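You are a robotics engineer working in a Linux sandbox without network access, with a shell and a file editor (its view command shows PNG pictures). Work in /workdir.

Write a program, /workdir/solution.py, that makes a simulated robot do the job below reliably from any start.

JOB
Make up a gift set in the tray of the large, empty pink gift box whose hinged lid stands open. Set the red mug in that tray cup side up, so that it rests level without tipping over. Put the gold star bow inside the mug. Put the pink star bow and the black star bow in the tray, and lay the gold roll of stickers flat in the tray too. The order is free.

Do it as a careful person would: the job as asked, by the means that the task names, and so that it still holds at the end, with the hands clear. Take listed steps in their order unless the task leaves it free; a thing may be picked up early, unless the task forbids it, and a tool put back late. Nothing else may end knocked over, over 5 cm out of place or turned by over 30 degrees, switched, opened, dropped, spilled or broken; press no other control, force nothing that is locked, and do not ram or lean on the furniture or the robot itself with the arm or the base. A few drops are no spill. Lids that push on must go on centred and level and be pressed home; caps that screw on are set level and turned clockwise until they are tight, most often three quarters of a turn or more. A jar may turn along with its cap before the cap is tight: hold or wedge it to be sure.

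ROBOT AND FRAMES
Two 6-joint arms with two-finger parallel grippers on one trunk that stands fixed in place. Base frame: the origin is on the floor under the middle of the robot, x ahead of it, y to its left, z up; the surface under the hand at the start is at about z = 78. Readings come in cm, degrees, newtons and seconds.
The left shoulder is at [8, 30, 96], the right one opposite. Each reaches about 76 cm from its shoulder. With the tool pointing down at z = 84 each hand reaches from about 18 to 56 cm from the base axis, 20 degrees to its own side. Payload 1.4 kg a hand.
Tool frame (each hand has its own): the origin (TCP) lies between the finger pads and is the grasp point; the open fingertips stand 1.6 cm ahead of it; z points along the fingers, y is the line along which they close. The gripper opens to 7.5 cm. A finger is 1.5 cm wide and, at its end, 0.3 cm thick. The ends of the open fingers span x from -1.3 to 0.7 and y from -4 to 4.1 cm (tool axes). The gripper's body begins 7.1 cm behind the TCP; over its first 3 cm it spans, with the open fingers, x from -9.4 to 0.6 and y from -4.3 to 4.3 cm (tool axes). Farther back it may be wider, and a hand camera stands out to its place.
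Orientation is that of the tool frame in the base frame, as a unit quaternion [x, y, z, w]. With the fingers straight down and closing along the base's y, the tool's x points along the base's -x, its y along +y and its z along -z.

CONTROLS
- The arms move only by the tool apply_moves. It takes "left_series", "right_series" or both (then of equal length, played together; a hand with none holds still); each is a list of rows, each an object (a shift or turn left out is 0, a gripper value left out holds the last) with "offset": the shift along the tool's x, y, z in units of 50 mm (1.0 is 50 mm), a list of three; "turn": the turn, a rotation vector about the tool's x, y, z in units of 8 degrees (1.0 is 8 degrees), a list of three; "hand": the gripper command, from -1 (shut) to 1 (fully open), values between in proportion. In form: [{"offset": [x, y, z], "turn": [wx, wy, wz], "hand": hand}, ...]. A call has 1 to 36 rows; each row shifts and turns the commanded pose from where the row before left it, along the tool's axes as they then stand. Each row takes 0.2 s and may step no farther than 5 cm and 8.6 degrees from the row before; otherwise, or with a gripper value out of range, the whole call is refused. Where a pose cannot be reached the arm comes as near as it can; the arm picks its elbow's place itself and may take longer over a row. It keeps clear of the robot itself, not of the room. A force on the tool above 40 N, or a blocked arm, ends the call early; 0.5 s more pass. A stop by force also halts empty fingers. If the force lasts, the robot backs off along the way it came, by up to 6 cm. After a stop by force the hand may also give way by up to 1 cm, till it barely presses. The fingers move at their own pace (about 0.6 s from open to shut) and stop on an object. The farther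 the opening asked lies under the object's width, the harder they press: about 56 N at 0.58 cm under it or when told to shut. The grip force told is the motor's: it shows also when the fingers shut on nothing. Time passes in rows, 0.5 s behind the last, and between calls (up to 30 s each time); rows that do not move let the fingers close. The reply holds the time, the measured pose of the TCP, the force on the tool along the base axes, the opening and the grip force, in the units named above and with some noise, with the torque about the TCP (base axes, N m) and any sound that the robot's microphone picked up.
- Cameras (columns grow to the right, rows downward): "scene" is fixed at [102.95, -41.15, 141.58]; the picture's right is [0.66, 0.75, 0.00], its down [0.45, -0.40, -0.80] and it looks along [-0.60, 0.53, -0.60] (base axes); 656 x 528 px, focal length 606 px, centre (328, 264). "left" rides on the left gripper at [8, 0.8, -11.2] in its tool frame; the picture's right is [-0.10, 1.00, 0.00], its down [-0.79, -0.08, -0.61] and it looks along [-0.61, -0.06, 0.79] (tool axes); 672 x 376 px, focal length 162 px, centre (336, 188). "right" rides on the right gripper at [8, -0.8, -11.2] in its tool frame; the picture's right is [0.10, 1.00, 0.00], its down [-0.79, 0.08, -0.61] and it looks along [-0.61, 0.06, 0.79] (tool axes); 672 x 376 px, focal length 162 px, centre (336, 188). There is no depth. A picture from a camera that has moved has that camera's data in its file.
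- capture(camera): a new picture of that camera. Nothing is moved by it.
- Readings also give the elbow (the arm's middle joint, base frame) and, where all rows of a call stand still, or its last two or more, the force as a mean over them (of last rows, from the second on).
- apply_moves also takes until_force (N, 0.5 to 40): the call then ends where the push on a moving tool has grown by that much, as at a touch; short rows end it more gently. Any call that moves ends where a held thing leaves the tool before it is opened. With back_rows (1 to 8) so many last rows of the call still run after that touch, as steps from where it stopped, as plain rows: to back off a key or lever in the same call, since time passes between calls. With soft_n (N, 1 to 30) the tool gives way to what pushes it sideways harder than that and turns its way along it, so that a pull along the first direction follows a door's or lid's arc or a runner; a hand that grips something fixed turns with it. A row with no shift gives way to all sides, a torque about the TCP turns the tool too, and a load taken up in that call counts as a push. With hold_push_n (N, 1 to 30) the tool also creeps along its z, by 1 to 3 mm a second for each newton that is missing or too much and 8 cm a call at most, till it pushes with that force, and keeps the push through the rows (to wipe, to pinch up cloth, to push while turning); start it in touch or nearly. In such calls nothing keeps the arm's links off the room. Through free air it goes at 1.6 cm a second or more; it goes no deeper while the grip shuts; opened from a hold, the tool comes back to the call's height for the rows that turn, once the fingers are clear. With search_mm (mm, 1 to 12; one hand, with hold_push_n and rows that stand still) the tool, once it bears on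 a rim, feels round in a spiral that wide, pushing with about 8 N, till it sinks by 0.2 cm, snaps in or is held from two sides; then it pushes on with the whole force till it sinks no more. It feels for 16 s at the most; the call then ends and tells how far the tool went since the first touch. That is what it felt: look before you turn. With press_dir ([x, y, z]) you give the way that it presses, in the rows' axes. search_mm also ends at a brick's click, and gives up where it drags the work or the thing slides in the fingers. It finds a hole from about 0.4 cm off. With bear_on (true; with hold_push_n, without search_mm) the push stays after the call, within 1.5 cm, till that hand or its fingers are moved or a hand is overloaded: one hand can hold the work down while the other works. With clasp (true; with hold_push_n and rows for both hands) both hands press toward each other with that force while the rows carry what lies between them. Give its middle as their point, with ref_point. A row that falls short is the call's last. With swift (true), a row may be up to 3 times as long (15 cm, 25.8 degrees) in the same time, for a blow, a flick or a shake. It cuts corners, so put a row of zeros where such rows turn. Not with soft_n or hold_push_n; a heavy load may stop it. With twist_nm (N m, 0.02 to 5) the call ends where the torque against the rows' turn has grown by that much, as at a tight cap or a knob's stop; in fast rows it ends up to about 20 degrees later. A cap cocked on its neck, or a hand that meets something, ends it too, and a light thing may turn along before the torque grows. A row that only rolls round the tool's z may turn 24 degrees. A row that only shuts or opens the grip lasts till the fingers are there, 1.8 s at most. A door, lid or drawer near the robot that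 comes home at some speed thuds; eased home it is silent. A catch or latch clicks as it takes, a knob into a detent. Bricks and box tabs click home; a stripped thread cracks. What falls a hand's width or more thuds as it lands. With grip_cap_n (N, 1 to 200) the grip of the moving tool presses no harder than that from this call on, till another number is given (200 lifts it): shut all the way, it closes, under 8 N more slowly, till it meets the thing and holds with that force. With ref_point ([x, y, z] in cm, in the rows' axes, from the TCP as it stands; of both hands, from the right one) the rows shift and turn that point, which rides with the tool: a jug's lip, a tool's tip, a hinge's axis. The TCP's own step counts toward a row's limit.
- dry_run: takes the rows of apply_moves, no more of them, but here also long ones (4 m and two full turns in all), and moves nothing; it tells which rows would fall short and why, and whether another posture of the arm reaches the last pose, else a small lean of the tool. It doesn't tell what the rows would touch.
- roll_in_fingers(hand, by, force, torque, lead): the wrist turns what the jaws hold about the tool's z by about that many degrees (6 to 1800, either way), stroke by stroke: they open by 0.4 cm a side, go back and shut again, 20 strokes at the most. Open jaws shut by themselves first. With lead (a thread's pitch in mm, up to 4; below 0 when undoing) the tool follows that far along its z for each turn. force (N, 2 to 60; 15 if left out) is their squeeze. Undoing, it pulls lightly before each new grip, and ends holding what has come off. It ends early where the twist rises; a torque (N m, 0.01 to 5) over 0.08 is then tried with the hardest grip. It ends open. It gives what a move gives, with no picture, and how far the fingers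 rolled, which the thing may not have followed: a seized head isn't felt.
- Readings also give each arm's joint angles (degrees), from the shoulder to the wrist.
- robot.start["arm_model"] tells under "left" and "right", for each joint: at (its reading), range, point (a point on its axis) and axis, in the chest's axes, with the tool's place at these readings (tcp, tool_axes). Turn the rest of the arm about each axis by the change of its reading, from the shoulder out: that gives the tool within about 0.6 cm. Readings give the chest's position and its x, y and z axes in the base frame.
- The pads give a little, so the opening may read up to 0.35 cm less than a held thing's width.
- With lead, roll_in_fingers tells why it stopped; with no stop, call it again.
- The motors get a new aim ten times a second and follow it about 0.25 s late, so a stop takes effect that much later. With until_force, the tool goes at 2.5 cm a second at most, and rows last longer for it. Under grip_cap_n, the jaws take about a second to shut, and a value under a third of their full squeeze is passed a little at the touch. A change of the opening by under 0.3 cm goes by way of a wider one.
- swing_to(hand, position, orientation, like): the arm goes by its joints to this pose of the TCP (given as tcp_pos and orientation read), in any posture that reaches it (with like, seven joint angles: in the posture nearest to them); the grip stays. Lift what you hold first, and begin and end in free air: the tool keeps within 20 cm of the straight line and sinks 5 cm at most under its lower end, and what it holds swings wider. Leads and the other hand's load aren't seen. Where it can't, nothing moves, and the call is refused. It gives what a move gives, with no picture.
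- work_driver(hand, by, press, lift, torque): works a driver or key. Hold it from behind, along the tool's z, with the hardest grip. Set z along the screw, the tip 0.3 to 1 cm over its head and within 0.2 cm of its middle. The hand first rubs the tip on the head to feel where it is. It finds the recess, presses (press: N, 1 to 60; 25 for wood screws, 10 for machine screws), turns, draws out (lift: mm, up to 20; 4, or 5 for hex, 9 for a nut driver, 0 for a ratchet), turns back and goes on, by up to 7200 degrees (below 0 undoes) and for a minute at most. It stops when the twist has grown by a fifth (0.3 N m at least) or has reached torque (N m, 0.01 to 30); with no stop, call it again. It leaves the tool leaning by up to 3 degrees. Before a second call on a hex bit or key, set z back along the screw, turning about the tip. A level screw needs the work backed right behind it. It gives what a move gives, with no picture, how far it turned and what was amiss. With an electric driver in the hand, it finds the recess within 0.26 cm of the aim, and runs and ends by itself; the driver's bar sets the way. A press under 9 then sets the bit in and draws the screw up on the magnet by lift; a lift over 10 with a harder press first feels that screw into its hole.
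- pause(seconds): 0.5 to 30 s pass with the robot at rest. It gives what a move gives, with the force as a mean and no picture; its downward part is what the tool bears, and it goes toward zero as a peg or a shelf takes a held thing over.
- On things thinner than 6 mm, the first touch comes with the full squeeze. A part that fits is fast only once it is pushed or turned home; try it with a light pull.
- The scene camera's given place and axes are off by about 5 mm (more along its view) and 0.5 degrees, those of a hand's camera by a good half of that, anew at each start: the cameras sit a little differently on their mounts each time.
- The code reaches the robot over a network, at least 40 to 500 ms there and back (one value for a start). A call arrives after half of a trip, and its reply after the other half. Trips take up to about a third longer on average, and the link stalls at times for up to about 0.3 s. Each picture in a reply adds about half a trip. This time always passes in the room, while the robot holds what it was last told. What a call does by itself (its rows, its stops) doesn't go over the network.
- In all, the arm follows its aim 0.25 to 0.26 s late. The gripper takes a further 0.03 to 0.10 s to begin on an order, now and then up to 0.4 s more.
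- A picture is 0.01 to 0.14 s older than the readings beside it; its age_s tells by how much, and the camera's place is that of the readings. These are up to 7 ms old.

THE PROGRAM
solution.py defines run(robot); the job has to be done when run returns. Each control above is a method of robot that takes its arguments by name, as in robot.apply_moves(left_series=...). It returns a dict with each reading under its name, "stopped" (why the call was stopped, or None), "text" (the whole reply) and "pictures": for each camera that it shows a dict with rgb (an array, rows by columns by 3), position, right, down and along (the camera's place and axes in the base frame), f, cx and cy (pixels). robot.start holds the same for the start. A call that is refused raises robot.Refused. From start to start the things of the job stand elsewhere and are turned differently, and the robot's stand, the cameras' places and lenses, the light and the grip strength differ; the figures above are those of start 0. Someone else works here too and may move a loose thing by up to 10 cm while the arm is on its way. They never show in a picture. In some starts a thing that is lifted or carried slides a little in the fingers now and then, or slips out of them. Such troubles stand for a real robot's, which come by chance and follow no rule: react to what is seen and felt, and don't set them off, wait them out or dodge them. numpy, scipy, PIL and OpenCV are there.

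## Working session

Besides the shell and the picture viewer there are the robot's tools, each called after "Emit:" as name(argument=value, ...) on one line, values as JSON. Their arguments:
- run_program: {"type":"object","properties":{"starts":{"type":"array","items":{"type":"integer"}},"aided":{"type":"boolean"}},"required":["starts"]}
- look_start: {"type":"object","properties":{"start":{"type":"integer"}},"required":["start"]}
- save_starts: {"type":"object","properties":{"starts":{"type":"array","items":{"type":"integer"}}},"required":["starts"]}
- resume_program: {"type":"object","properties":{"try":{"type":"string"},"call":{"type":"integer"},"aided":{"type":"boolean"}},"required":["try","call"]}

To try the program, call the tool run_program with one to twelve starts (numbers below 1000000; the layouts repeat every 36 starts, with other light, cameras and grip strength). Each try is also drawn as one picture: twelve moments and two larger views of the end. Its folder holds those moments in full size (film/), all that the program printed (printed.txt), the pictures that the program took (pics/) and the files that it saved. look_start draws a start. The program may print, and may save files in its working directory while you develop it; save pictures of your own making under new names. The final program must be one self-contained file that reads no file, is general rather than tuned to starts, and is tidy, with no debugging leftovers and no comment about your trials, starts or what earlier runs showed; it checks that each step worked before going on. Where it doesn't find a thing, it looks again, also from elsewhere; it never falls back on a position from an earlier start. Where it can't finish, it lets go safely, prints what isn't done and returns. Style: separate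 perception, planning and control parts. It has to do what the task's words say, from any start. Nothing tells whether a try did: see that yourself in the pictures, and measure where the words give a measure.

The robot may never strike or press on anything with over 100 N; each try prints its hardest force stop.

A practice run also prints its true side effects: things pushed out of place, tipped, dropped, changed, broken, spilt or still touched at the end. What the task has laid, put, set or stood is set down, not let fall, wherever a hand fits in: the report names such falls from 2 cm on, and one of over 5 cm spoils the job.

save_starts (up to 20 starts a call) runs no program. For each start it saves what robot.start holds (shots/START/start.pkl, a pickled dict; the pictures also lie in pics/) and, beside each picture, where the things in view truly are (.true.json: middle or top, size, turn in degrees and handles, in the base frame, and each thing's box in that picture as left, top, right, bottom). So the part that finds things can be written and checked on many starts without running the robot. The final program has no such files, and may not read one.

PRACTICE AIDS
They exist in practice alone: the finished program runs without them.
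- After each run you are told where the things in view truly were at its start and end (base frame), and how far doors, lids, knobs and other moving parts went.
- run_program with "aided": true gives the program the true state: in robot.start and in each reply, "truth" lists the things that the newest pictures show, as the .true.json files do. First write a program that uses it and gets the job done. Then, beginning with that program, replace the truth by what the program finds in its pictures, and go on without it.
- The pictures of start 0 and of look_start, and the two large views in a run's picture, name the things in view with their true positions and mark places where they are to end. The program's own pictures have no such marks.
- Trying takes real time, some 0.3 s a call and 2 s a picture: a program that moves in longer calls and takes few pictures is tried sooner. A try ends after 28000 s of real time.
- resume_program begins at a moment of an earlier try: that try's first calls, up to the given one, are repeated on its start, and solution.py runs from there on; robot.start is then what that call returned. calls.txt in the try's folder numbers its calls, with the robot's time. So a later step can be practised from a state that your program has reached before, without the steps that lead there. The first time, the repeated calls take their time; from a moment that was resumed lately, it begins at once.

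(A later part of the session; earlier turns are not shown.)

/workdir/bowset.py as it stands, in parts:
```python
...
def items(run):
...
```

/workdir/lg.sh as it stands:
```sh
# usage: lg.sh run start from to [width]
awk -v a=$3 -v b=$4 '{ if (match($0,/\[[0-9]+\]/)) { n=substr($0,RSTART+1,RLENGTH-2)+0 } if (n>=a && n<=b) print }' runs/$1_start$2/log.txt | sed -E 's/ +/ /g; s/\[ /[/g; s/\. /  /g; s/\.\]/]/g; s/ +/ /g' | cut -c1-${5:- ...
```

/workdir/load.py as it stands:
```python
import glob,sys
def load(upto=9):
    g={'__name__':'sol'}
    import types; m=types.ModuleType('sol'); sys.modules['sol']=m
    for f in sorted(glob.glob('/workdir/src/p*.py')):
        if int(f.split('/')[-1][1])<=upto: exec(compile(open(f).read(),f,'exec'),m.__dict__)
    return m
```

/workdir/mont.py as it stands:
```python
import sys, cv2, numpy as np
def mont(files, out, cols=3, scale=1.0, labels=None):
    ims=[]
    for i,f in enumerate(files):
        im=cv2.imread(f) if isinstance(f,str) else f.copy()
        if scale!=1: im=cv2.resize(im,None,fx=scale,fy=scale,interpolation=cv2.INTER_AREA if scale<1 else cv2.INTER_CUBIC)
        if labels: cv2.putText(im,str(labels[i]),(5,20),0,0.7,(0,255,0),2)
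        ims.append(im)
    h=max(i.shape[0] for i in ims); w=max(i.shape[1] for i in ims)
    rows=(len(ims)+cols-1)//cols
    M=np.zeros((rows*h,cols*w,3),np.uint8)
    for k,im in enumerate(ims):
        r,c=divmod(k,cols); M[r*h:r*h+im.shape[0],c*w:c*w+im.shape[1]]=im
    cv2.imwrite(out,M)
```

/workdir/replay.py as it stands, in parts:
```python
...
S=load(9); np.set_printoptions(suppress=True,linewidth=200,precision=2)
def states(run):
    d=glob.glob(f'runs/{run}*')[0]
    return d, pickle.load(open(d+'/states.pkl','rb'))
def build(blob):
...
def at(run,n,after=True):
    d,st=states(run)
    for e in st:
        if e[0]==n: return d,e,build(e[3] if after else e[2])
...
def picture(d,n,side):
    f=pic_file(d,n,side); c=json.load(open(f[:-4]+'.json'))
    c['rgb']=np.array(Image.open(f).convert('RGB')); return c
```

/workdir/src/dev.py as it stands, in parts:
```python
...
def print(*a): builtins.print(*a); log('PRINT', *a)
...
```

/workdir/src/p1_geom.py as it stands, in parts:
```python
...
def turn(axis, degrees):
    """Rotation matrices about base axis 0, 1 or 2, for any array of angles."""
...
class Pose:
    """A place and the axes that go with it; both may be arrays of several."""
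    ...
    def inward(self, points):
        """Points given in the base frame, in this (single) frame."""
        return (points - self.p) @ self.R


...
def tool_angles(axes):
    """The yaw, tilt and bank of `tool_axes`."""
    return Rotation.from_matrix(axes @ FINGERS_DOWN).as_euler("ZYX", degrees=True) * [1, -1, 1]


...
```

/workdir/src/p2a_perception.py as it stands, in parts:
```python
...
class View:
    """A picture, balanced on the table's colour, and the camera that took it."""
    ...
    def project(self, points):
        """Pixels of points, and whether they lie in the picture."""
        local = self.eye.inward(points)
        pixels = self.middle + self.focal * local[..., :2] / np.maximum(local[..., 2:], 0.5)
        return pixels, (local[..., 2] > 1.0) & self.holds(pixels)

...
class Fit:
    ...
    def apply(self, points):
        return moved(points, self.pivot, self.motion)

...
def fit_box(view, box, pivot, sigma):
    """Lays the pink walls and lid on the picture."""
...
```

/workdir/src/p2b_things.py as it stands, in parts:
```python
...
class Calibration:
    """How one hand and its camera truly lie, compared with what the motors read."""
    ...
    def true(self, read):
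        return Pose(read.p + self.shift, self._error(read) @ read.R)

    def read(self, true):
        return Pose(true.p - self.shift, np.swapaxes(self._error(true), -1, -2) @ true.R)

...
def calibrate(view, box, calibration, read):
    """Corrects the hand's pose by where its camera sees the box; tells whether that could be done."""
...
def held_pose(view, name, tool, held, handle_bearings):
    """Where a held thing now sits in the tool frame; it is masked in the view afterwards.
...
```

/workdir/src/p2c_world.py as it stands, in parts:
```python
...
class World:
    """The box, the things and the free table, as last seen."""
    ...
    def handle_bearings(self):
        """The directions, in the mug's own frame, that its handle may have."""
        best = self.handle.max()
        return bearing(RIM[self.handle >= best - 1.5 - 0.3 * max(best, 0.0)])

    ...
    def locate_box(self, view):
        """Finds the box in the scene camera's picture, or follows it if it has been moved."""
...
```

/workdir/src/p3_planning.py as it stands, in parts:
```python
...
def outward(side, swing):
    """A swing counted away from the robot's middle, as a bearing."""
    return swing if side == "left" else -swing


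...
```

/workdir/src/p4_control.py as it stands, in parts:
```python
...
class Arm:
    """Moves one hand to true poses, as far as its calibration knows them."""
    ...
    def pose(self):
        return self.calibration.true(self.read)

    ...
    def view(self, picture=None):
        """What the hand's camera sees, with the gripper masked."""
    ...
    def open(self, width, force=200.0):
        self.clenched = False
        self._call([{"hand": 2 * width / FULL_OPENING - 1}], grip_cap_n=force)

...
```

View /workdir/v/a.png

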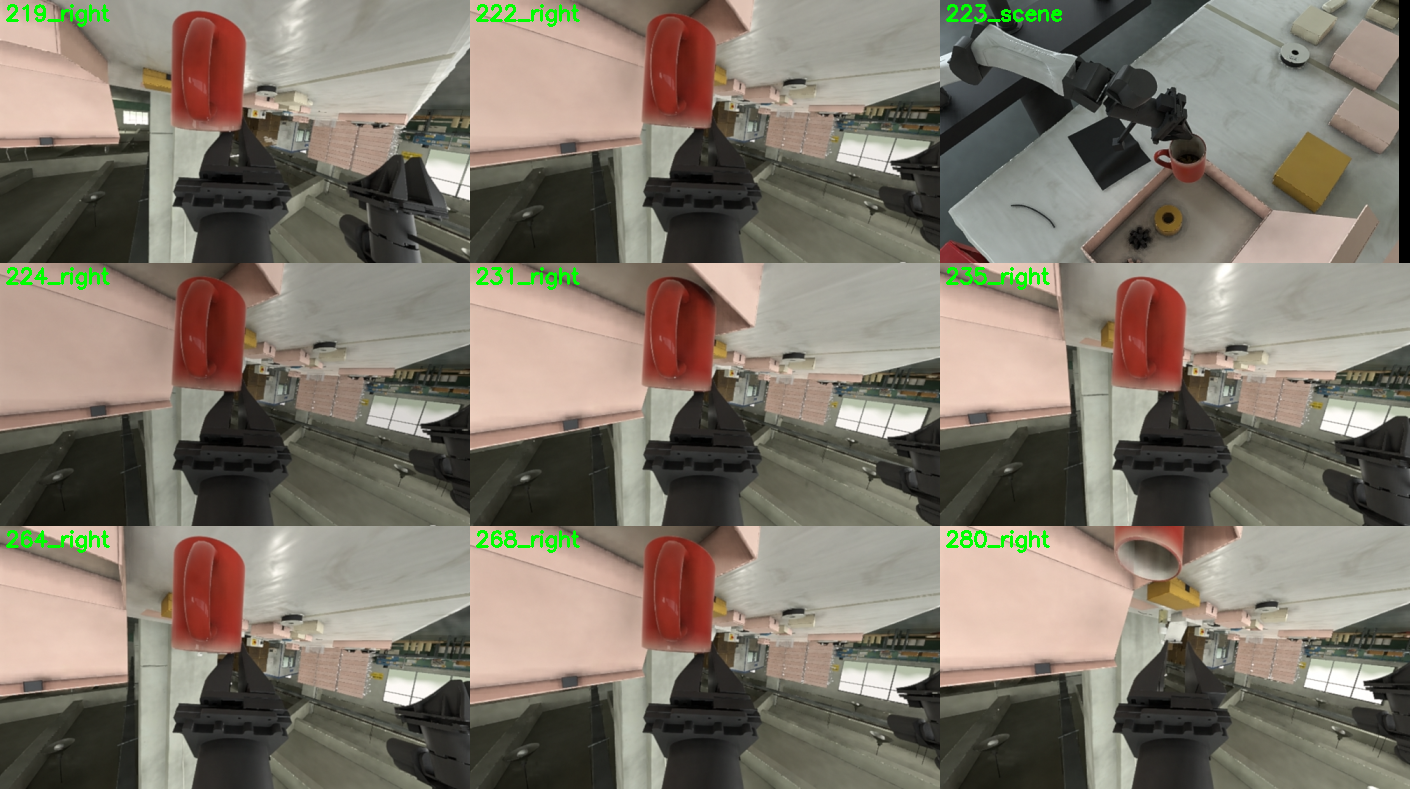

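```bash
cd /workdir && python3 - <<'EOF'
import glob,re,os
n=0;bad=[]
for d in sorted(glob.glob('runs/03[4-8]_start*')):
    L=open(d+'/log.txt').read().split('\n'); name=None
    for i,l in enumerate(L):
        if l.startswith('PICK'): name=l[5:14]
        if l.startswith('SET tray'):
            n+=1; j=i+1; looks=[]
            while j<len(L) and not L[j].strip().startswith(('lowered','RECOVER','PICK')):
                m=re.match(r'LOOK \[(\d+)\] (left|right) (\w+)',L[j])
                if m: looks.append((m.group(1),m.group(3)))
                j+=1
            if looks and looks[-1][1]=='False': bad.append((d,name,looks))
print(n)
for b in bad: print(b)
EOF
cat replay.py | head -50; sed -n 1,30p bowset.py
```

```text
232
('runs/035_start354', 'red mug r', [('194', 'True'), ('197', 'False'), ('199', 'False')])
import pickle, sys, numpy as np, json, glob
from load import load
from PIL import Image
S=load(9); np.set_printoptions(suppress=True,linewidth=200,precision=2)
def states(run):
    d=glob.glob(f'runs/{run}*')[0]
    return d, pickle.load(open(d+'/states.pkl','rb'))
def build(blob):
    s=pickle.loads(blob); W=S.World(); P=lambda d: S.Pose(d['p'],d['R'])
    W.box=s['box'] and P(s['box']); W.things={k:P(v) for k,v in s['things'].items()}; W.handle=s['handle']; W.held=s['held']; W.bow_let_go=s['bow_let_go']; W.bow_seen_in_mug=s['bow_seen']
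    if s.get('clutter') is not None: W.clutter=s['clutter'].astype(np.float32)/255
    else: W.clutter[:]=0
    A={}
    for side,a in s['arms'].items():
        arm=S.Arm.__new__(S.Arm); arm.side=side; arm.read=P(a['read']); arm.command=arm.read; arm.opening=a['opening']; arm.told_mount=P(a['told'])
        arm.calibration=S.Calibration(side,P(a['mount']),a['twist'],a['shift'],a['known']); arm.mount_fitted=a['fitted']; A[side]=arm
    grip=s['grip'] and P(s['grip'])
    return W,A,grip
def at(run,n,after=True):
    d,st=states(run)
    for e in st:
        if e[0]==n: return d,e,build(e[3] if after else e[2])
def pic_file(d,n,side):
    st=pickle.load(open(d+'/states.pkl','rb'))
    if n==0: return f'{d}/pics/000_{side}.png'
    k=[e[0] for e in st if e[0]>0].index(n)
    return [f for f in sorted(glob.glob(f'{d}/pics/*.png'),key=lambda f:int(f.split('/')[-1].split('_')[0])) if '/000_' not in f][k]
def picture(d,n,side):
    f=pic_file(d,n,side); c=json.load(open(f[:-4]+'.json'))
    c['rgb']=np.array(Image.open(f).convert('RGB')); return c
# cache of labelled views
from crop import *
import os,re
def items(run):
    d,st=states(run); B=None; last={}
    ok={int(m[0]) for m in re.findall(r'LOOK \[(\d+)\] (left|right) True',open(d+'/log.txt').read())}
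    for n,side,b,a,T in st:
        if not T: continue
        W,A,g=build(a)
        bx=[t for t in T if t['name']=='large magnetic gift box']
        if bx: B=S.Pose(S.at_height(np.array(bx[0]['centre']),78.),S.turn(2,bx[0]['yaw']+90))
        if (n==0 and side!='scene') or B is None or W.box is None: continue
        X=W.box@B.inverse()
        bows=[X.outward(np.array(t['centre'])) for t in T if t['name']=='star bow']
        lab={}
        for name in S.BOWS:
            if name==W.held or (name==S.GOLD_BOW and W.bow_let_go is not None): lab[name]='none'
            elif name in W.things:
                c=[p for p in bows if S.apart(p,W.things[name].p)<4.5 and p[2]<80.5]
                if c: last[name]=min(c,key=lambda p:S.apart(p,W.things[name].p))
                if name in last and S.apart(last[name],W.things[name].p)<4.5: lab[name]=last[name]
        yield d,n,side,W,A,g,lab,n in ok
def make_view(d,n,side,W,A,g):
    pic=picture(d,n,side); v=S.View(pic)
    if side=='scene':
        for s,a in A.items(): v.block_arm(s,a.pose,a.opening)
    else:
        arm=A[side]; v.eye=arm.pose@arm.calibration.mount; v.block_gripper(arm.pose,arm.opening,2)
        if g is not None and W.held: v.paint(v.blocked,(arm.pose@g).outward(S.body_points(W.held)),6)
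    v.screen_slabs(W.slabs())
```

```bash
cd /workdir && cat > t_c354.py <<'EOF'
from replay import *
import cv2
from mont import mont
run=sys.argv[1]; ims=[]
for n in map(int,sys.argv[2].split(',')):
    d,e,(W,A,g)=at(run,n,after=False); side=e[1]; arm=A[side]; arm.mount_fitted=True
    v=arm.view(picture(d,n,side))
    if g is not None: g=S.held_pose(v,W.held,arm.pose,g,W.handle_bearings())
    tool=arm.pose
    for sig in ((1,1,1,.5,.5,.4),(2,2,2,1,1,.6),(3,3,3,1,1,.6)):
        fit=S.fit_box(v,W.box,tool.p,sig); print(n,sig,'share %.2f'%fit.share,fit.count,fit.motion)
        if sig[0]==1: f0=fit
    im=picture(d,n,side)['rgb'][...,::-1].copy(); im=cv2.resize(im,None,fx=2,fy=2,interpolation=cv2.INTER_CUBIC)
    im[cv2.resize(v.blocked,None,fx=2,fy=2)>0.5]//=2
    for pts,c in ((W.box.outward(S.BOX_EDGES),(255,0,0)),(f0.apply(W.box.outward(S.BOX_EDGES)),(0,160,0))):
        px,ok=v.project(pts)
        for p in px[ok]: cv2.circle(im,tuple(np.rint(2*p+0.5).astype(int)),1,c,-1)
    ims.append(im[:420,:1000])
mont(ims,'v/a.png',1)
EOF
python3 t_c354.py 035_start354 194,197; ./lg.sh 035 354 194 212 200 | grep -v '^ \[20[1-9]'
```

```text
194 (1, 1, 1, 0.5, 0.5, 0.4) share 0.85 98 [ 0.09 -0.42 -0.03  0.16  0.02  0.29]
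194 (2, 2, 2, 1, 1, 0.6) share 0.84 97 [ 0.07 -0.24 -0.19  0.2   0.17  0.45]
194 (3, 3, 3, 1, 1, 0.6) share 0.85 98 [ 0.07 -0.24 -0.19  0.2   0.17  0.45]
197 (1, 1, 1, 0.5, 0.5, 0.4) share 0.89 54 [-0.09  1.68 -0.14  0.2  -0.24  0.65]
197 (2, 2, 2, 1, 1, 0.6) share 0.90 54 [-0.11  1.76 -0.04  0.19 -0.31  0.71]
197 (3, 3, 3, 1, 1, 0.6) share 0.90 54 [-0.12  1.77 -0.04  0.19 -0.31  0.71]
LOOK [194] right True twist [7.5 0.6 -2.9] shift [0.4 -1.01 -2.31] grip [8.39 -3.7 4.77] up [0.04 0.04 1 ] | gold r[73.1 -12.2] pink s[70.8 -26.2] black [70.7 -18.7] h3
 truth mug[46 21.2 88.1]tilt1<tool [4.3 -4.6 2.8]> star[70.7 -26.3 79.2] star[70.8 -18.9 79.2] seal[72.7 -12.6 79.8]
 [195] t273.6 r rows 32 at [67.99 -0.67 96.62] [39 60 3] lag [-0.47 -0.01 -0.13] [0.2 0.1 -1.4 3.2 -0.5 -1.2] F [10 6 -1] w 0.8 g 50.8 
LOOK [197] right False twist [7.5 0.6 -2.9] shift [0.4 -1.01 -2.31] grip [8.39 -3.7 4.77] up [0.04 0 1 ] | gold r[73.1 -12.2] pink s[70.8 -26.2] black [70.7 -18.7] h3
 truth mug[70.1 -3.1 91.6]tilt2<tool [4.5 -3.3 2.3]> star[70.7 -26.3 79.2] star[70.8 -18.9 79.2] seal[72.7 -12.6 79.8]
LOOK [198] scene None grip [8.39 -3.7 4.77] up | gold r[73.1 -12.2] pink s[70.8 -26.2] black [70.7 -18.7] h3
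 truth mug[70.1 -3.1 91.6]tilt2 star[69.9 -3 88.5]tilt2 star[70.7 -26.3 79.2] star[70.8 -18.9 79.2] seal[72.7 -12.6 79.8]
LOOK [199] right False twist [7.5 0.6 -2.9] shift [0.4 -1.01 -2.31] grip [8.39 -3.7 4.77] up [0.04 0 1 ] | gold r[73.1 -12.2] pink s[70.8 -26.2] black [70.7 -18.7] h3
 truth mug[70.1 -3.1 91.6]tilt2<tool [4.5 -3.3 2.3]> star[69.9 -3 88.5]tilt2<tool [7.3 -3.1 3.7]> star[70.7 -26.3 79.2] star[70.8 -18.9 79.2] seal[72.7 -12.6 79.8]
 [200] t277.9 r rows 3 at [68.46 -0.44 91.64] [40 62 2] lag [0 0.22 1.69] [0.2 -0.7 -2.7 3.3 -0.4 -1.3] F [-5 -1 -1] w 0.8 g 51.1 
 settled 1 err [0.14 -0.04 -0.43] rot 1.7
 lowered 3 err [-0.12 -0.06 -0.02] rot 1.6
LOOK [209] right True twist [6.3 0.8 -2.2] shift [-0.32 -1.2 -2.52] | gold r[73.1 -12.2] pink s[70.8 -26.2] black [70.7 -18.7] red mu[71.1 -3.1] h3
 truth mug[71 -2.7 83 ] star[70.7 -2.7 79.9] star[70.6 -26.3 79.2] star[70.7 -18.9 79.2] seal[72.6 -12.6 79.8]
LOOK [210] scene None | gold r[73.1 -12.2] pink s[70.8 -26.2] black [70.7 -18.7] red mu[71.1 -3.1] h3
 truth mug[71 -2.7 83 ] star[70.7 -2.7 79.9] star[70.6 -26.3 79.2] star[70.7 -18.9 79.2] seal[72.6 -12.6 79.8]
INSPECT [] set()
LOOK_INTO_MUG [] set()
 [211] t295.6 r rows 29 at [31.41 -55.21 96.62] [-44 20 0] lag [-0.04 0.25 -0.38] [0.2 -0.1 0.9 -0.4 0.2 0.3] F [1 0 -1] w 2.42 g 0.0 
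```

View /workdir/v/a.png

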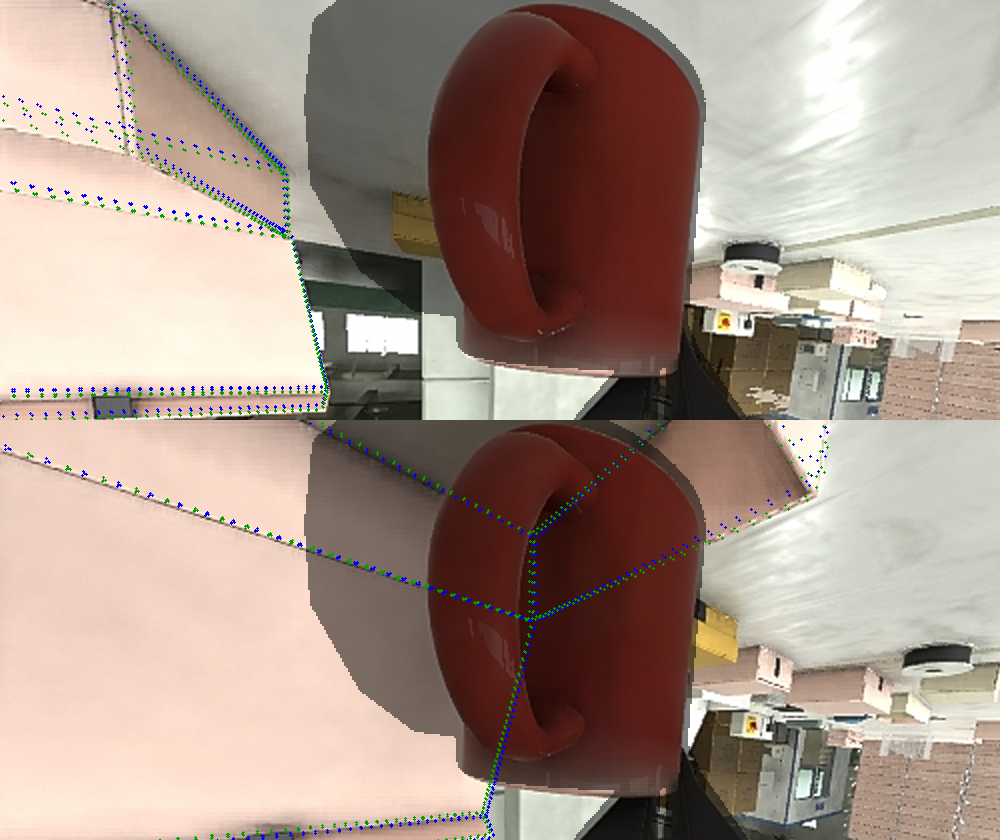

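```bash
cd /workdir && cat > t_rej.py <<'EOF'
from replay import *
import re,os
from multiprocessing import Pool
def one(run):
    d,st=states(run); out=[]
    log=open(d+'/log.txt').read()
    rej={int(m[0]) for m in re.findall(r'LOOK \[(\d+)\] (left|right) False',log)}
    for n,side,b,a,T in st:
        if n not in rej or side=='scene' or n==0: continue
        W,A,g=build(b); arm=A[side]
        if not arm.calibration.known: continue
        arm.mount_fitted=True
        v=arm.view(picture(d,n,side))
        if g is not None and W.held: g=S.held_pose(v,W.held,arm.pose,g,W.handle_bearings())
        fit=S.fit_box(v,W.box,arm.pose.p,(1,1,1,.5,.5,.4))
        out.append(f"{run} {n} {side[0]} {str(W.held)[:6]} at {arm.pose.p.round()} {S.tool_angles(arm.pose.R).round()} share {fit.share:.2f} n {fit.count} {fit.motion.round(1)}")
    return out
runs=[r.split('/')[1] for r in sorted(glob.glob('runs/03[4-8]_*'))]
with Pool(6) as p:
    for o in p.map(one,runs):
        for l in o: print(l)
EOF
nproc; python3 t_rej.py > rej.txt; wc -l rej.txt; sort -k1,1 rej.txt | awk '{for(i=1;i<=NF;i++) if($i=="share") print $(i+1), $0}' | sort -rn | cut -d' ' -f2- | head -50
```

```text
2
227 rej.txt
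038_start438 144 l red mu at [30.  6. 92.] [-38.  30.  -0.] share 1.00 n 20 [-0.4  0.2  1.   0.   0.2 -0. ]
038_start436 30 r gold s at [ 66. -21.  94.] [ 8. 40. -0.] share 1.00 n 18 [-0.6 -1.3  0.3 -0.1 -0.4  0.3]
038_start436 154 r red mu at [ 66. -24.  94.] [ 8. 39. -1.] share 1.00 n 40 [ 0.7 -0.4  0.4  0.4  0.6 -0.1]
038_start436 142 r None at [ 67. -24.  91.] [ 8. 39.  0.] share 1.00 n 31 [ 0.5 -0.3  0.2  0.5  0.6 -0.1]
038_start436 112 r None at [ 38. -14.  83.] [26. 20. -0.] share 1.00 n 37 [ 0.4  0.7 -0.4  0.1  0.3  0.3]
038_start433 78 r None at [37. 17. 92.] [57. 30.  0.] share 1.00 n 40 [ 0.6  0.1  0.1  0.   1.3 -0.2]
038_start433 232 r red mu at [33.  1. 94.] [73. 44. -0.] share 1.00 n 64 [ 0.2 -0.1 -0.2  0.1 -0.   0.2]
038_start430 73 r None at [29. 11. 92.] [61. 40.  0.] share 1.00 n 41 [ 0.5  0.3  0.1  0.2 -1.5  0.2]
038_start429 141 r None at [29. 13. 84.] [61. 36. -0.] share 1.00 n 59 [ 0.2  0.1 -0.1  0.1 -0.1  0. ]
036_start401 109 r None at [35. 22. 82.] [61. 35. -0.] share 1.00 n 14 [ 0.2 -0.1 -0.   0.  -0.   0. ]
036_start397 75 r None at [37. 18. 92.] [56. 31. -0.] share 1.00 n 45 [ 0.2  0.2 -0.   0.   1.  -0.2]
035_start345 175 r red mu at [41.  8. 94.] [70. 59.  1.] share 1.00 n 39 [ 0.9  0.1 -0.2  0.1  0.1  0.3]
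034_start303 67 l None at [23.  6. 97.] [-54.  -0.  -0.] share 1.00 n 18 [-0.5  0.  -0.5 -0.1 -0.1  0. ]
034_start303 379 l None at [23.  5. 97.] [-55.   0.  -1.] share 1.00 n 18 [-0.5  0.1 -0.4 -0.1 -0.1  0. ]
034_start303 251 l None at [23.  5. 97.] [-55.  -0.  -1.] share 1.00 n 18 [-0.4  0.1 -0.3 -0.  -0.1  0. ]
034_start303 144 l None at [23.  5. 97.] [-55.  -0.  -1.] share 1.00 n 18 [-0.5  0.1 -0.3 -0.  -0.1  0. ]
034_start291 98 r None at [37. 19. 92.] [58. 40. -0.] share 1.00 n 46 [ 0.5 -0.1 -0.2 -0.1  0.2 -0.1]
035_start343 113 r None at [45. -4. 92.] [14. 20.  0.] share 0.99 n 68 [ 0.6 -0.2 -0.2 -0.3  0.7  0.1]
034_start303 87 r None at [24. -5. 97.] [55.  1. -0.] share 0.99 n 69 [ 0.3  0.2 -0.3  0.   0.6 -0.1]
034_start292 102 r None at [ 57. -27.  84.] [25. 31. -1.] share 0.99 n 68 [ 0.2 -0.2 -0.1 -0.1  0.1 -0. ]
038_start436 139 r None at [ 67. -25.  92.] [ 8. 40. -0.] share 0.98 n 40 [ 0.7 -0.1  0.6  0.4  0.5 -0.2]
038_start434 198 l None at [35. 22. 97.] [-15.   0.  -0.] share 0.98 n 52 [ 0.2  0.2  0.1 -0.  -0.1  0. ]
037_start418 70 r None at [29. 13. 83.] [61. 41. -0.] share 0.98 n 56 [ 0.3 -0.3 -0.1 -0.3 -0.1 -0.1]
037_start412 136 l None at [33. 12. 93.] [-34.   9.   0.] share 0.98 n 57 [-0.4  0.1 -0.5  0.5 -0.1  0.2]
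037_start412 127 l black  at [33. 12. 91.] [-33.  10.  -0.] share 0.98 n 51 [-0.3  0.3 -0.6  0.5 -0.2  0.2]
036_start401 104 r None at [35. 22. 83.] [60. 35. -0.] share 0.98 n 42 [ 0.2 -0.   0.3  0.1 -0.1 -0.1]
036_start398 104 r None at [27. 19. 92.] [67. 25. -0.] share 0.98 n 56 [ 1.2  0.1 -0.1 -0.5  0.8  0.2]
035_start328 116 r None at [ 37. -14.  83.] [27. 21. -0.] share 0.98 n 42 [ 0.2  0.5 -0.2  0.   0.2  0.1]
034_start260 123 l None at [18. 14. 83.] [  8. -15.   1.] share 0.98 n 49 [ 0.  -0.3  0.2 -0.1 -0.  -0.1]
038_start436 78 r None at [ 58. -27.  84.] [24. 31. -1.] share 0.97 n 56 [-0.  -0.5 -0.3 -0.1  0.1 -0.1]
038_start434 152 r None at [28. 20. 92.] [66. 35.  0.] share 0.97 n 28 [ 0.9  0.   0.3 -0.1  0.4  0.1]
038_start434 15 l None at [35. 22. 97.] [-15.   0.  -0.] share 0.97 n 36 [-0.2  0.1 -0.2 -0.   0.   0. ]
038_start433 53 r None at [ 32. -31.  84.] [-4. 20.  0.] share 0.97 n 66 [ 0.2  0.2  0.   0.2 -0.2 -0.1]
038_start431 43 r None at [ 32. -25.  84.] [11. 20.  0.] share 0.97 n 28 [-0.   0.3 -0.4  0.  -0.1 -0. ]
035_start381 15 l None at [35. 22. 97.] [-15.   0.  -0.] share 0.97 n 36 [-0.1 -0.1  0.2  0.1 -0.2 -0. ]
035_start343 76 r None at [ 42. -20.  83.] [36. 20. -0.] share 0.97 n 35 [-0.1 -0.2 -0.4 -0.5  0.4  0.2]
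035_start328 42 r None at [ 66. -21.  98.] [ 9. 41. -0.] share 0.97 n 29 [-0.8 -1.4  0.3 -0.  -0.3  0.4]
035_start328 31 r gold s at [ 65. -21.  94.] [ 9. 40. -1.] share 0.97 n 31 [-0.7 -1.6  0.4 -0.2 -0.5  0.6]
034_start303 9 r None at [52.  4. 92.] [36. 45.  0.] share 0.97 n 68 [ 0.5 -0.1  0.7 -0.3  0.6 -0.1]
034_start292 66 r None at [ 65. -21.  97.] [ 9. 41. -0.] share 0.97 n 28 [-0.6 -1.5  0.2  0.2 -0.2  0.3]
038_start435 98 r None at [36. 19. 92.] [59. 36. -0.] share 0.96 n 54 [ 0.7 -0.1  0.2 -0.4  0.2 -0.1]
038_start433 218 r None at [34.  2. 91.] [74. 45. -1.] share 0.96 n 47 [-0.1  0.2  0.  -0.   0.   0.1]
038_start433 18 l None at [50. 10. 82.] [-45.  34.   0.] share 0.96 n 24 [-0.3 -0.2  0.1  0.1  0.   0. ]
037_start421 133 r None at [26. 12. 83.] [63. 25. -0.] share 0.96 n 52 [0.5 0.2 0.3 0.2 0.1 0. ]
035_start328 33 r gold s at [ 66. -21.  94.] [ 9. 41. -1.] share 0.96 n 24 [-0.8 -1.4  0.4 -0.1 -0.3  0.5]
035_start327 131 r None at [36. 19. 92.] [59. 36. -0.] share 0.96 n 45 [ 0.3  0.1  0.2 -0.2  0.2 -0.1]
035_start303 9 r None at [52.  4. 92.] [36. 45.  0.] share 0.96 n 68 [ 0.6 -0.2  0.7 -0.3  0.7 -0.1]
034_start260 92 r None at [29. 12. 83.] [60. 35. -0.] share 0.96 n 64 [ 0.4 -0.  -0.1  0.  -0.1 -0.1]
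038_start432 80 r None at [31. 16. 84.] [61. 36. -0.] share 0.95 n 63 [-0.2  0.3 -0.  -0.4 -0.   0.3]
038_start428 187 r None at [31. 17. 92.] [85. 45.  0.] share 0.95 n 18 [ 0.3  0.3  0.  -0.   0.2  0.1]
```

```bash
cd /workdir && grep -v None rej.txt | cut -c1-130; cat > t_1002.py <<'EOF'
from replay import *
d='runs/039_start1002/pics/'
def pic(n):
    c=json.load(open(d+n+'.json')); c['rgb']=np.array(Image.open(d+n+'.png').convert('RGB')); return c
W=S.World(); W.locate_box(S.View(pic('000_scene')))
told=pickle.loads(states('035_start354')[1][-1][3])['arms']['right']['told']
arm=S.Arm.__new__(S.Arm); arm.side='right'; arm.told_mount=S.Pose(told['p'],told['R']); arm.calibration=S.Calibration('right',arm.told_mount); arm.mount_fitted=False
for n,op,held in (('000_right',7.5,0),('201_right',3.2,0),('204_right',3.2,0),('219_right',.75,1),('222_right',.75,1),('231_right',.75,1),('264_right',.75,1),('268_right',.75,1)):
    arm.opening=op; v=arm.view(pic(n))
    if held: v.blocked[:]=np.maximum(v.blocked,S.cv2.dilate(np.float32(v.member[S.MUG]>0.5),np.ones((15,15))))
    fit=S.fit_box(v,W.box,arm.pose.p,(1,1,1,.5,.5,.4) if arm.calibration.known else (3,3,3,1,1,.6))
    print(n,arm.pose.p,S.tool_angles(arm.pose.R).round(),'%.2f'%fit.share,fit.count,fit.motion,S.calibrate(v,W.box,arm.calibration,arm.read))
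EOF
python3 t_1002.py
```

```text
034_start292 54 r gold s at [ 65. -20.  94.] [ 9. 40. -0.] share 0.87 n 13 [-0.7 -1.2  0.1  0.  -0.2  0.3]
034_start292 57 r gold s at [ 65. -21.  93.] [ 9. 40. -0.] share 0.91 n 21 [-0.7 -1.3  0.1  0.1 -0.2  0.3]
035_start327 51 l gold s at [75. 14. 92.] [-14.  66.   1.] share 0.57 n 99 [ 0.2 -0.2 -0.4  0.1  0.5  0.2]
035_start327 212 r red mu at [39. 19. 94.] [97. 60.  0.] share 0.00 n 0 [0. 0. 0. 0. 0. 0.]
035_start328 31 r gold s at [ 65. -21.  94.] [ 9. 40. -1.] share 0.97 n 31 [-0.7 -1.6  0.4 -0.2 -0.5  0.6]
035_start328 33 r gold s at [ 66. -21.  94.] [ 9. 41. -1.] share 0.96 n 24 [-0.8 -1.4  0.4 -0.1 -0.3  0.5]
035_start343 159 r red mu at [ 58. -20.  94.] [26. 29.  1.] share 0.00 n 0 [0. 0. 0. 0. 0. 0.]
035_start345 175 r red mu at [41.  8. 94.] [70. 59.  1.] share 1.00 n 39 [ 0.9  0.1 -0.2  0.1  0.1  0.3]
035_start354 197 r red mu at [68. -1. 97.] [39. 60.  3.] share 0.89 n 54 [-0.1  1.7 -0.1  0.2 -0.2  0.7]
035_start354 199 r red mu at [68. -1. 97.] [39. 60.  3.] share 0.90 n 56 [ 0.3  0.8 -0.6  0.3  0.2  0.3]
036_start402 117 l black  at [27. 15. 91.] [-35.  10.   1.] share 0.86 n 30 [ 0.   0.3  0.3  0.7 -0.1  0.3]
036_start403 90 l pink s at [41. 12. 92.] [-26.  20.  -0.] share 0.93 n 51 [ 0.   0.1 -0.4  0.1  0.1  0.3]
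036_start406 168 r red mu at [45. 25. 93.] [68. 58.  2.] share 0.00 n 0 [0. 0. 0. 0. 0. 0.]
037_start412 127 l black  at [33. 12. 91.] [-33.  10.  -0.] share 0.98 n 51 [-0.3  0.3 -0.6  0.5 -0.2  0.2]
037_start412 182 l red mu at [64. 22. 94.] [-51.  59.   0.] share 0.80 n 60 [ 0.5 -1.1 -0.4  0.7 -0.2  0.4]
037_start419 124 l black  at [32. 12. 91.] [-34.  20.  -0.] share 0.78 n 38 [-0.5  0.7 -0.3  0.4 -0.   0.3]
037_start421 115 l black  at [27. 13. 91.] [-40.  10.   0.] share 0.85 n 47 [ 0.9 -0.6  0.2  0.4 -0.4  0.3]
037_start421 176 l red mu at [43. 13. 92.] [-30.  24.   1.] share 0.72 n 58 [-0.4 -0.  -0.2  0.1 -0.2  0. ]
037_start422 126 l black  at [45.  9. 92.] [-28.  20.   0.] share 0.80 n 67 [-0.3 -0.3  0.1  0.2  0.5  0.3]
037_start427 141 l red mu at [56. 27. 94.] [40. 50.  0.] share 0.92 n 67 [-0.1 -0.2 -0.9  0.4 -0.1  0.1]
038_start428 200 r red mu at [30. 17. 94.] [86. 44.  0.] share 0.00 n 0 [0. 0. 0. 0. 0. 0.]
038_start431 176 l red mu at [55. 25. 94.] [-50.  55.  -0.] share 0.87 n 53 [-0.1 -0.2 -0.1  0.2 -0.1  0.1]
038_start433 232 r red mu at [33.  1. 94.] [73. 44. -0.] share 1.00 n 64 [ 0.2 -0.1 -0.2  0.1 -0.   0.2]
038_start435 184 r red mu at [38. 17. 93.] [77. 59.  1.] share 0.00 n 0 [0. 0. 0. 0. 0. 0.]
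038_start436 30 r gold s at [ 66. -21.  94.] [ 8. 40. -0.] share 1.00 n 18 [-0.6 -1.3  0.3 -0.1 -0.4  0.3]
038_start436 32 r gold s at [ 66. -21.  94.] [ 8. 40. -0.] share 0.00 n 0 [0. 0. 0. 0. 0. 0.]
038_start436 154 r red mu at [ 66. -24.  94.] [ 8. 39. -1.] share 1.00 n 40 [ 0.7 -0.4  0.4  0.4  0.6 -0.1]
038_start438 144 l red mu at [30.  6. 92.] [-38.  30.  -0.] share 1.00 n 20 [-0.4  0.2  1.   0.   0.2 -0. ]
038_start439 82 l pink s at [41. 12. 92.] [-27.  20.  -0.] share 0.78 n 47 [ 0.4  0.1 -0.7  0.2 -0.1  0.5]
000_right [ 39.65 -30.44  88.27] [-0.  0. -0.] 1.00 64 [-0.6  -5.22  2.8   0.41 -0.76  0.07] False
201_right [45.9  24.48 93.91] [32. 65.  0.] 1.00 120 [ 3.02 -5.64  1.1   0.01  0.24  1.49] True
204_right [43.88 25.21 90.47] [31. 59.  0.] 1.00 122 [ 0.05  0.42 -0.12 -0.21  0.16  0.35] True
219_right [43.67 25.16 94.  ] [32. 59. -1.] 0.99 114 [ 0.14 -0.47  0.16 -0.32 -0.08  0.15] True
222_right [67.09 -0.06 97.2 ] [39. 61.  4.] 0.99 73 [ 0.25  1.27 -0.46  0.74 -0.27  0.68] True
231_right [66.65  0.26 92.82] [43. 61.  1.] 0.99 93 [ 0.14  0.04  0.84 -0.64  0.11  0.12] True
264_right [56.26 14.82 93.24] [38. 57.  1.] 0.99 178 [-0.03  0.03  0.12 -0.57  0.    0.04] True
268_right [68.69 -0.08 96.1 ] [39. 59.  3.] 1.00 83 [-0.21  0.13  0.01  1.06 -0.35  0.09] True
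```

```bash
cd /workdir && python3 - <<'EOF'
import glob,json,numpy as np,collections
from load import load
S=load(9)
rel=collections.defaultdict(list)
for f in glob.glob('shots/*/pics/*scene.true.json'):
    T=json.load(open(f)); T=T if isinstance(T,list) else T.get('things',T)
    b=[t for t in T if t['name']=='large magnetic gift box']
    if not b: continue
    B=S.Pose(np.array(b[0]['centre']),S.turn(2,b[0]['yaw']+90))
    for t in T:
        c=t.get('centre')
        if c: rel[t['name']].append([*B.inward(np.array(c))[:2],c[2]])
for k,v in rel.items(): print(k,len(v),np.round(np.median(v,0),1))
EOF
cat load.py
```

```text
mug 132 [-9.8 32.4 82.7]
star bow 396 [-31.3  32.4  78.9]
seal sticker roll 132 [-28.8 -11.5  79.5]
cord offcut 132 [-29.5 -19.   78.2]
black rag 132 [-29.8   5.   78.2]
ribbon spool 120 [-11.4  67.6  79.4]
large magnetic gift box 132 [ 0.   0.  81.5]
sliding gift box 56 [-13.9  83.6  80.2]
gold magnetic gift box ribbon tab 85 [ 7.6 34.3 79.3]
pink sliding gift box ribbon tab 32 [ 9.4 58.4 80.3]
gold magnetic gift box lid 46 [12.6 34.5 82.9]
pink magnetic gift box ribbon tab 15 [-1.6 82.  79.6]
smoothing block 11 [-14.5 100.6  79.1]
pink magnetic gift box lid 7 [ 4.7 82.2 83.9]
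magnetic gift box 41 [13.8 34.5 80.5]
pink sliding gift box drawer 4 [16.8 58.6 79.8]
import glob,sys
def load(upto=9):
    g={'__name__':'sol'}
    import types; m=types.ModuleType('sol'); sys.modules['sol']=m
    for f in sorted(glob.glob('/workdir/src/p*.py')):
        if int(f.split('/')[-1][1])<=upto: exec(compile(open(f).read(),f,'exec'),m.__dict__)
    return m
```

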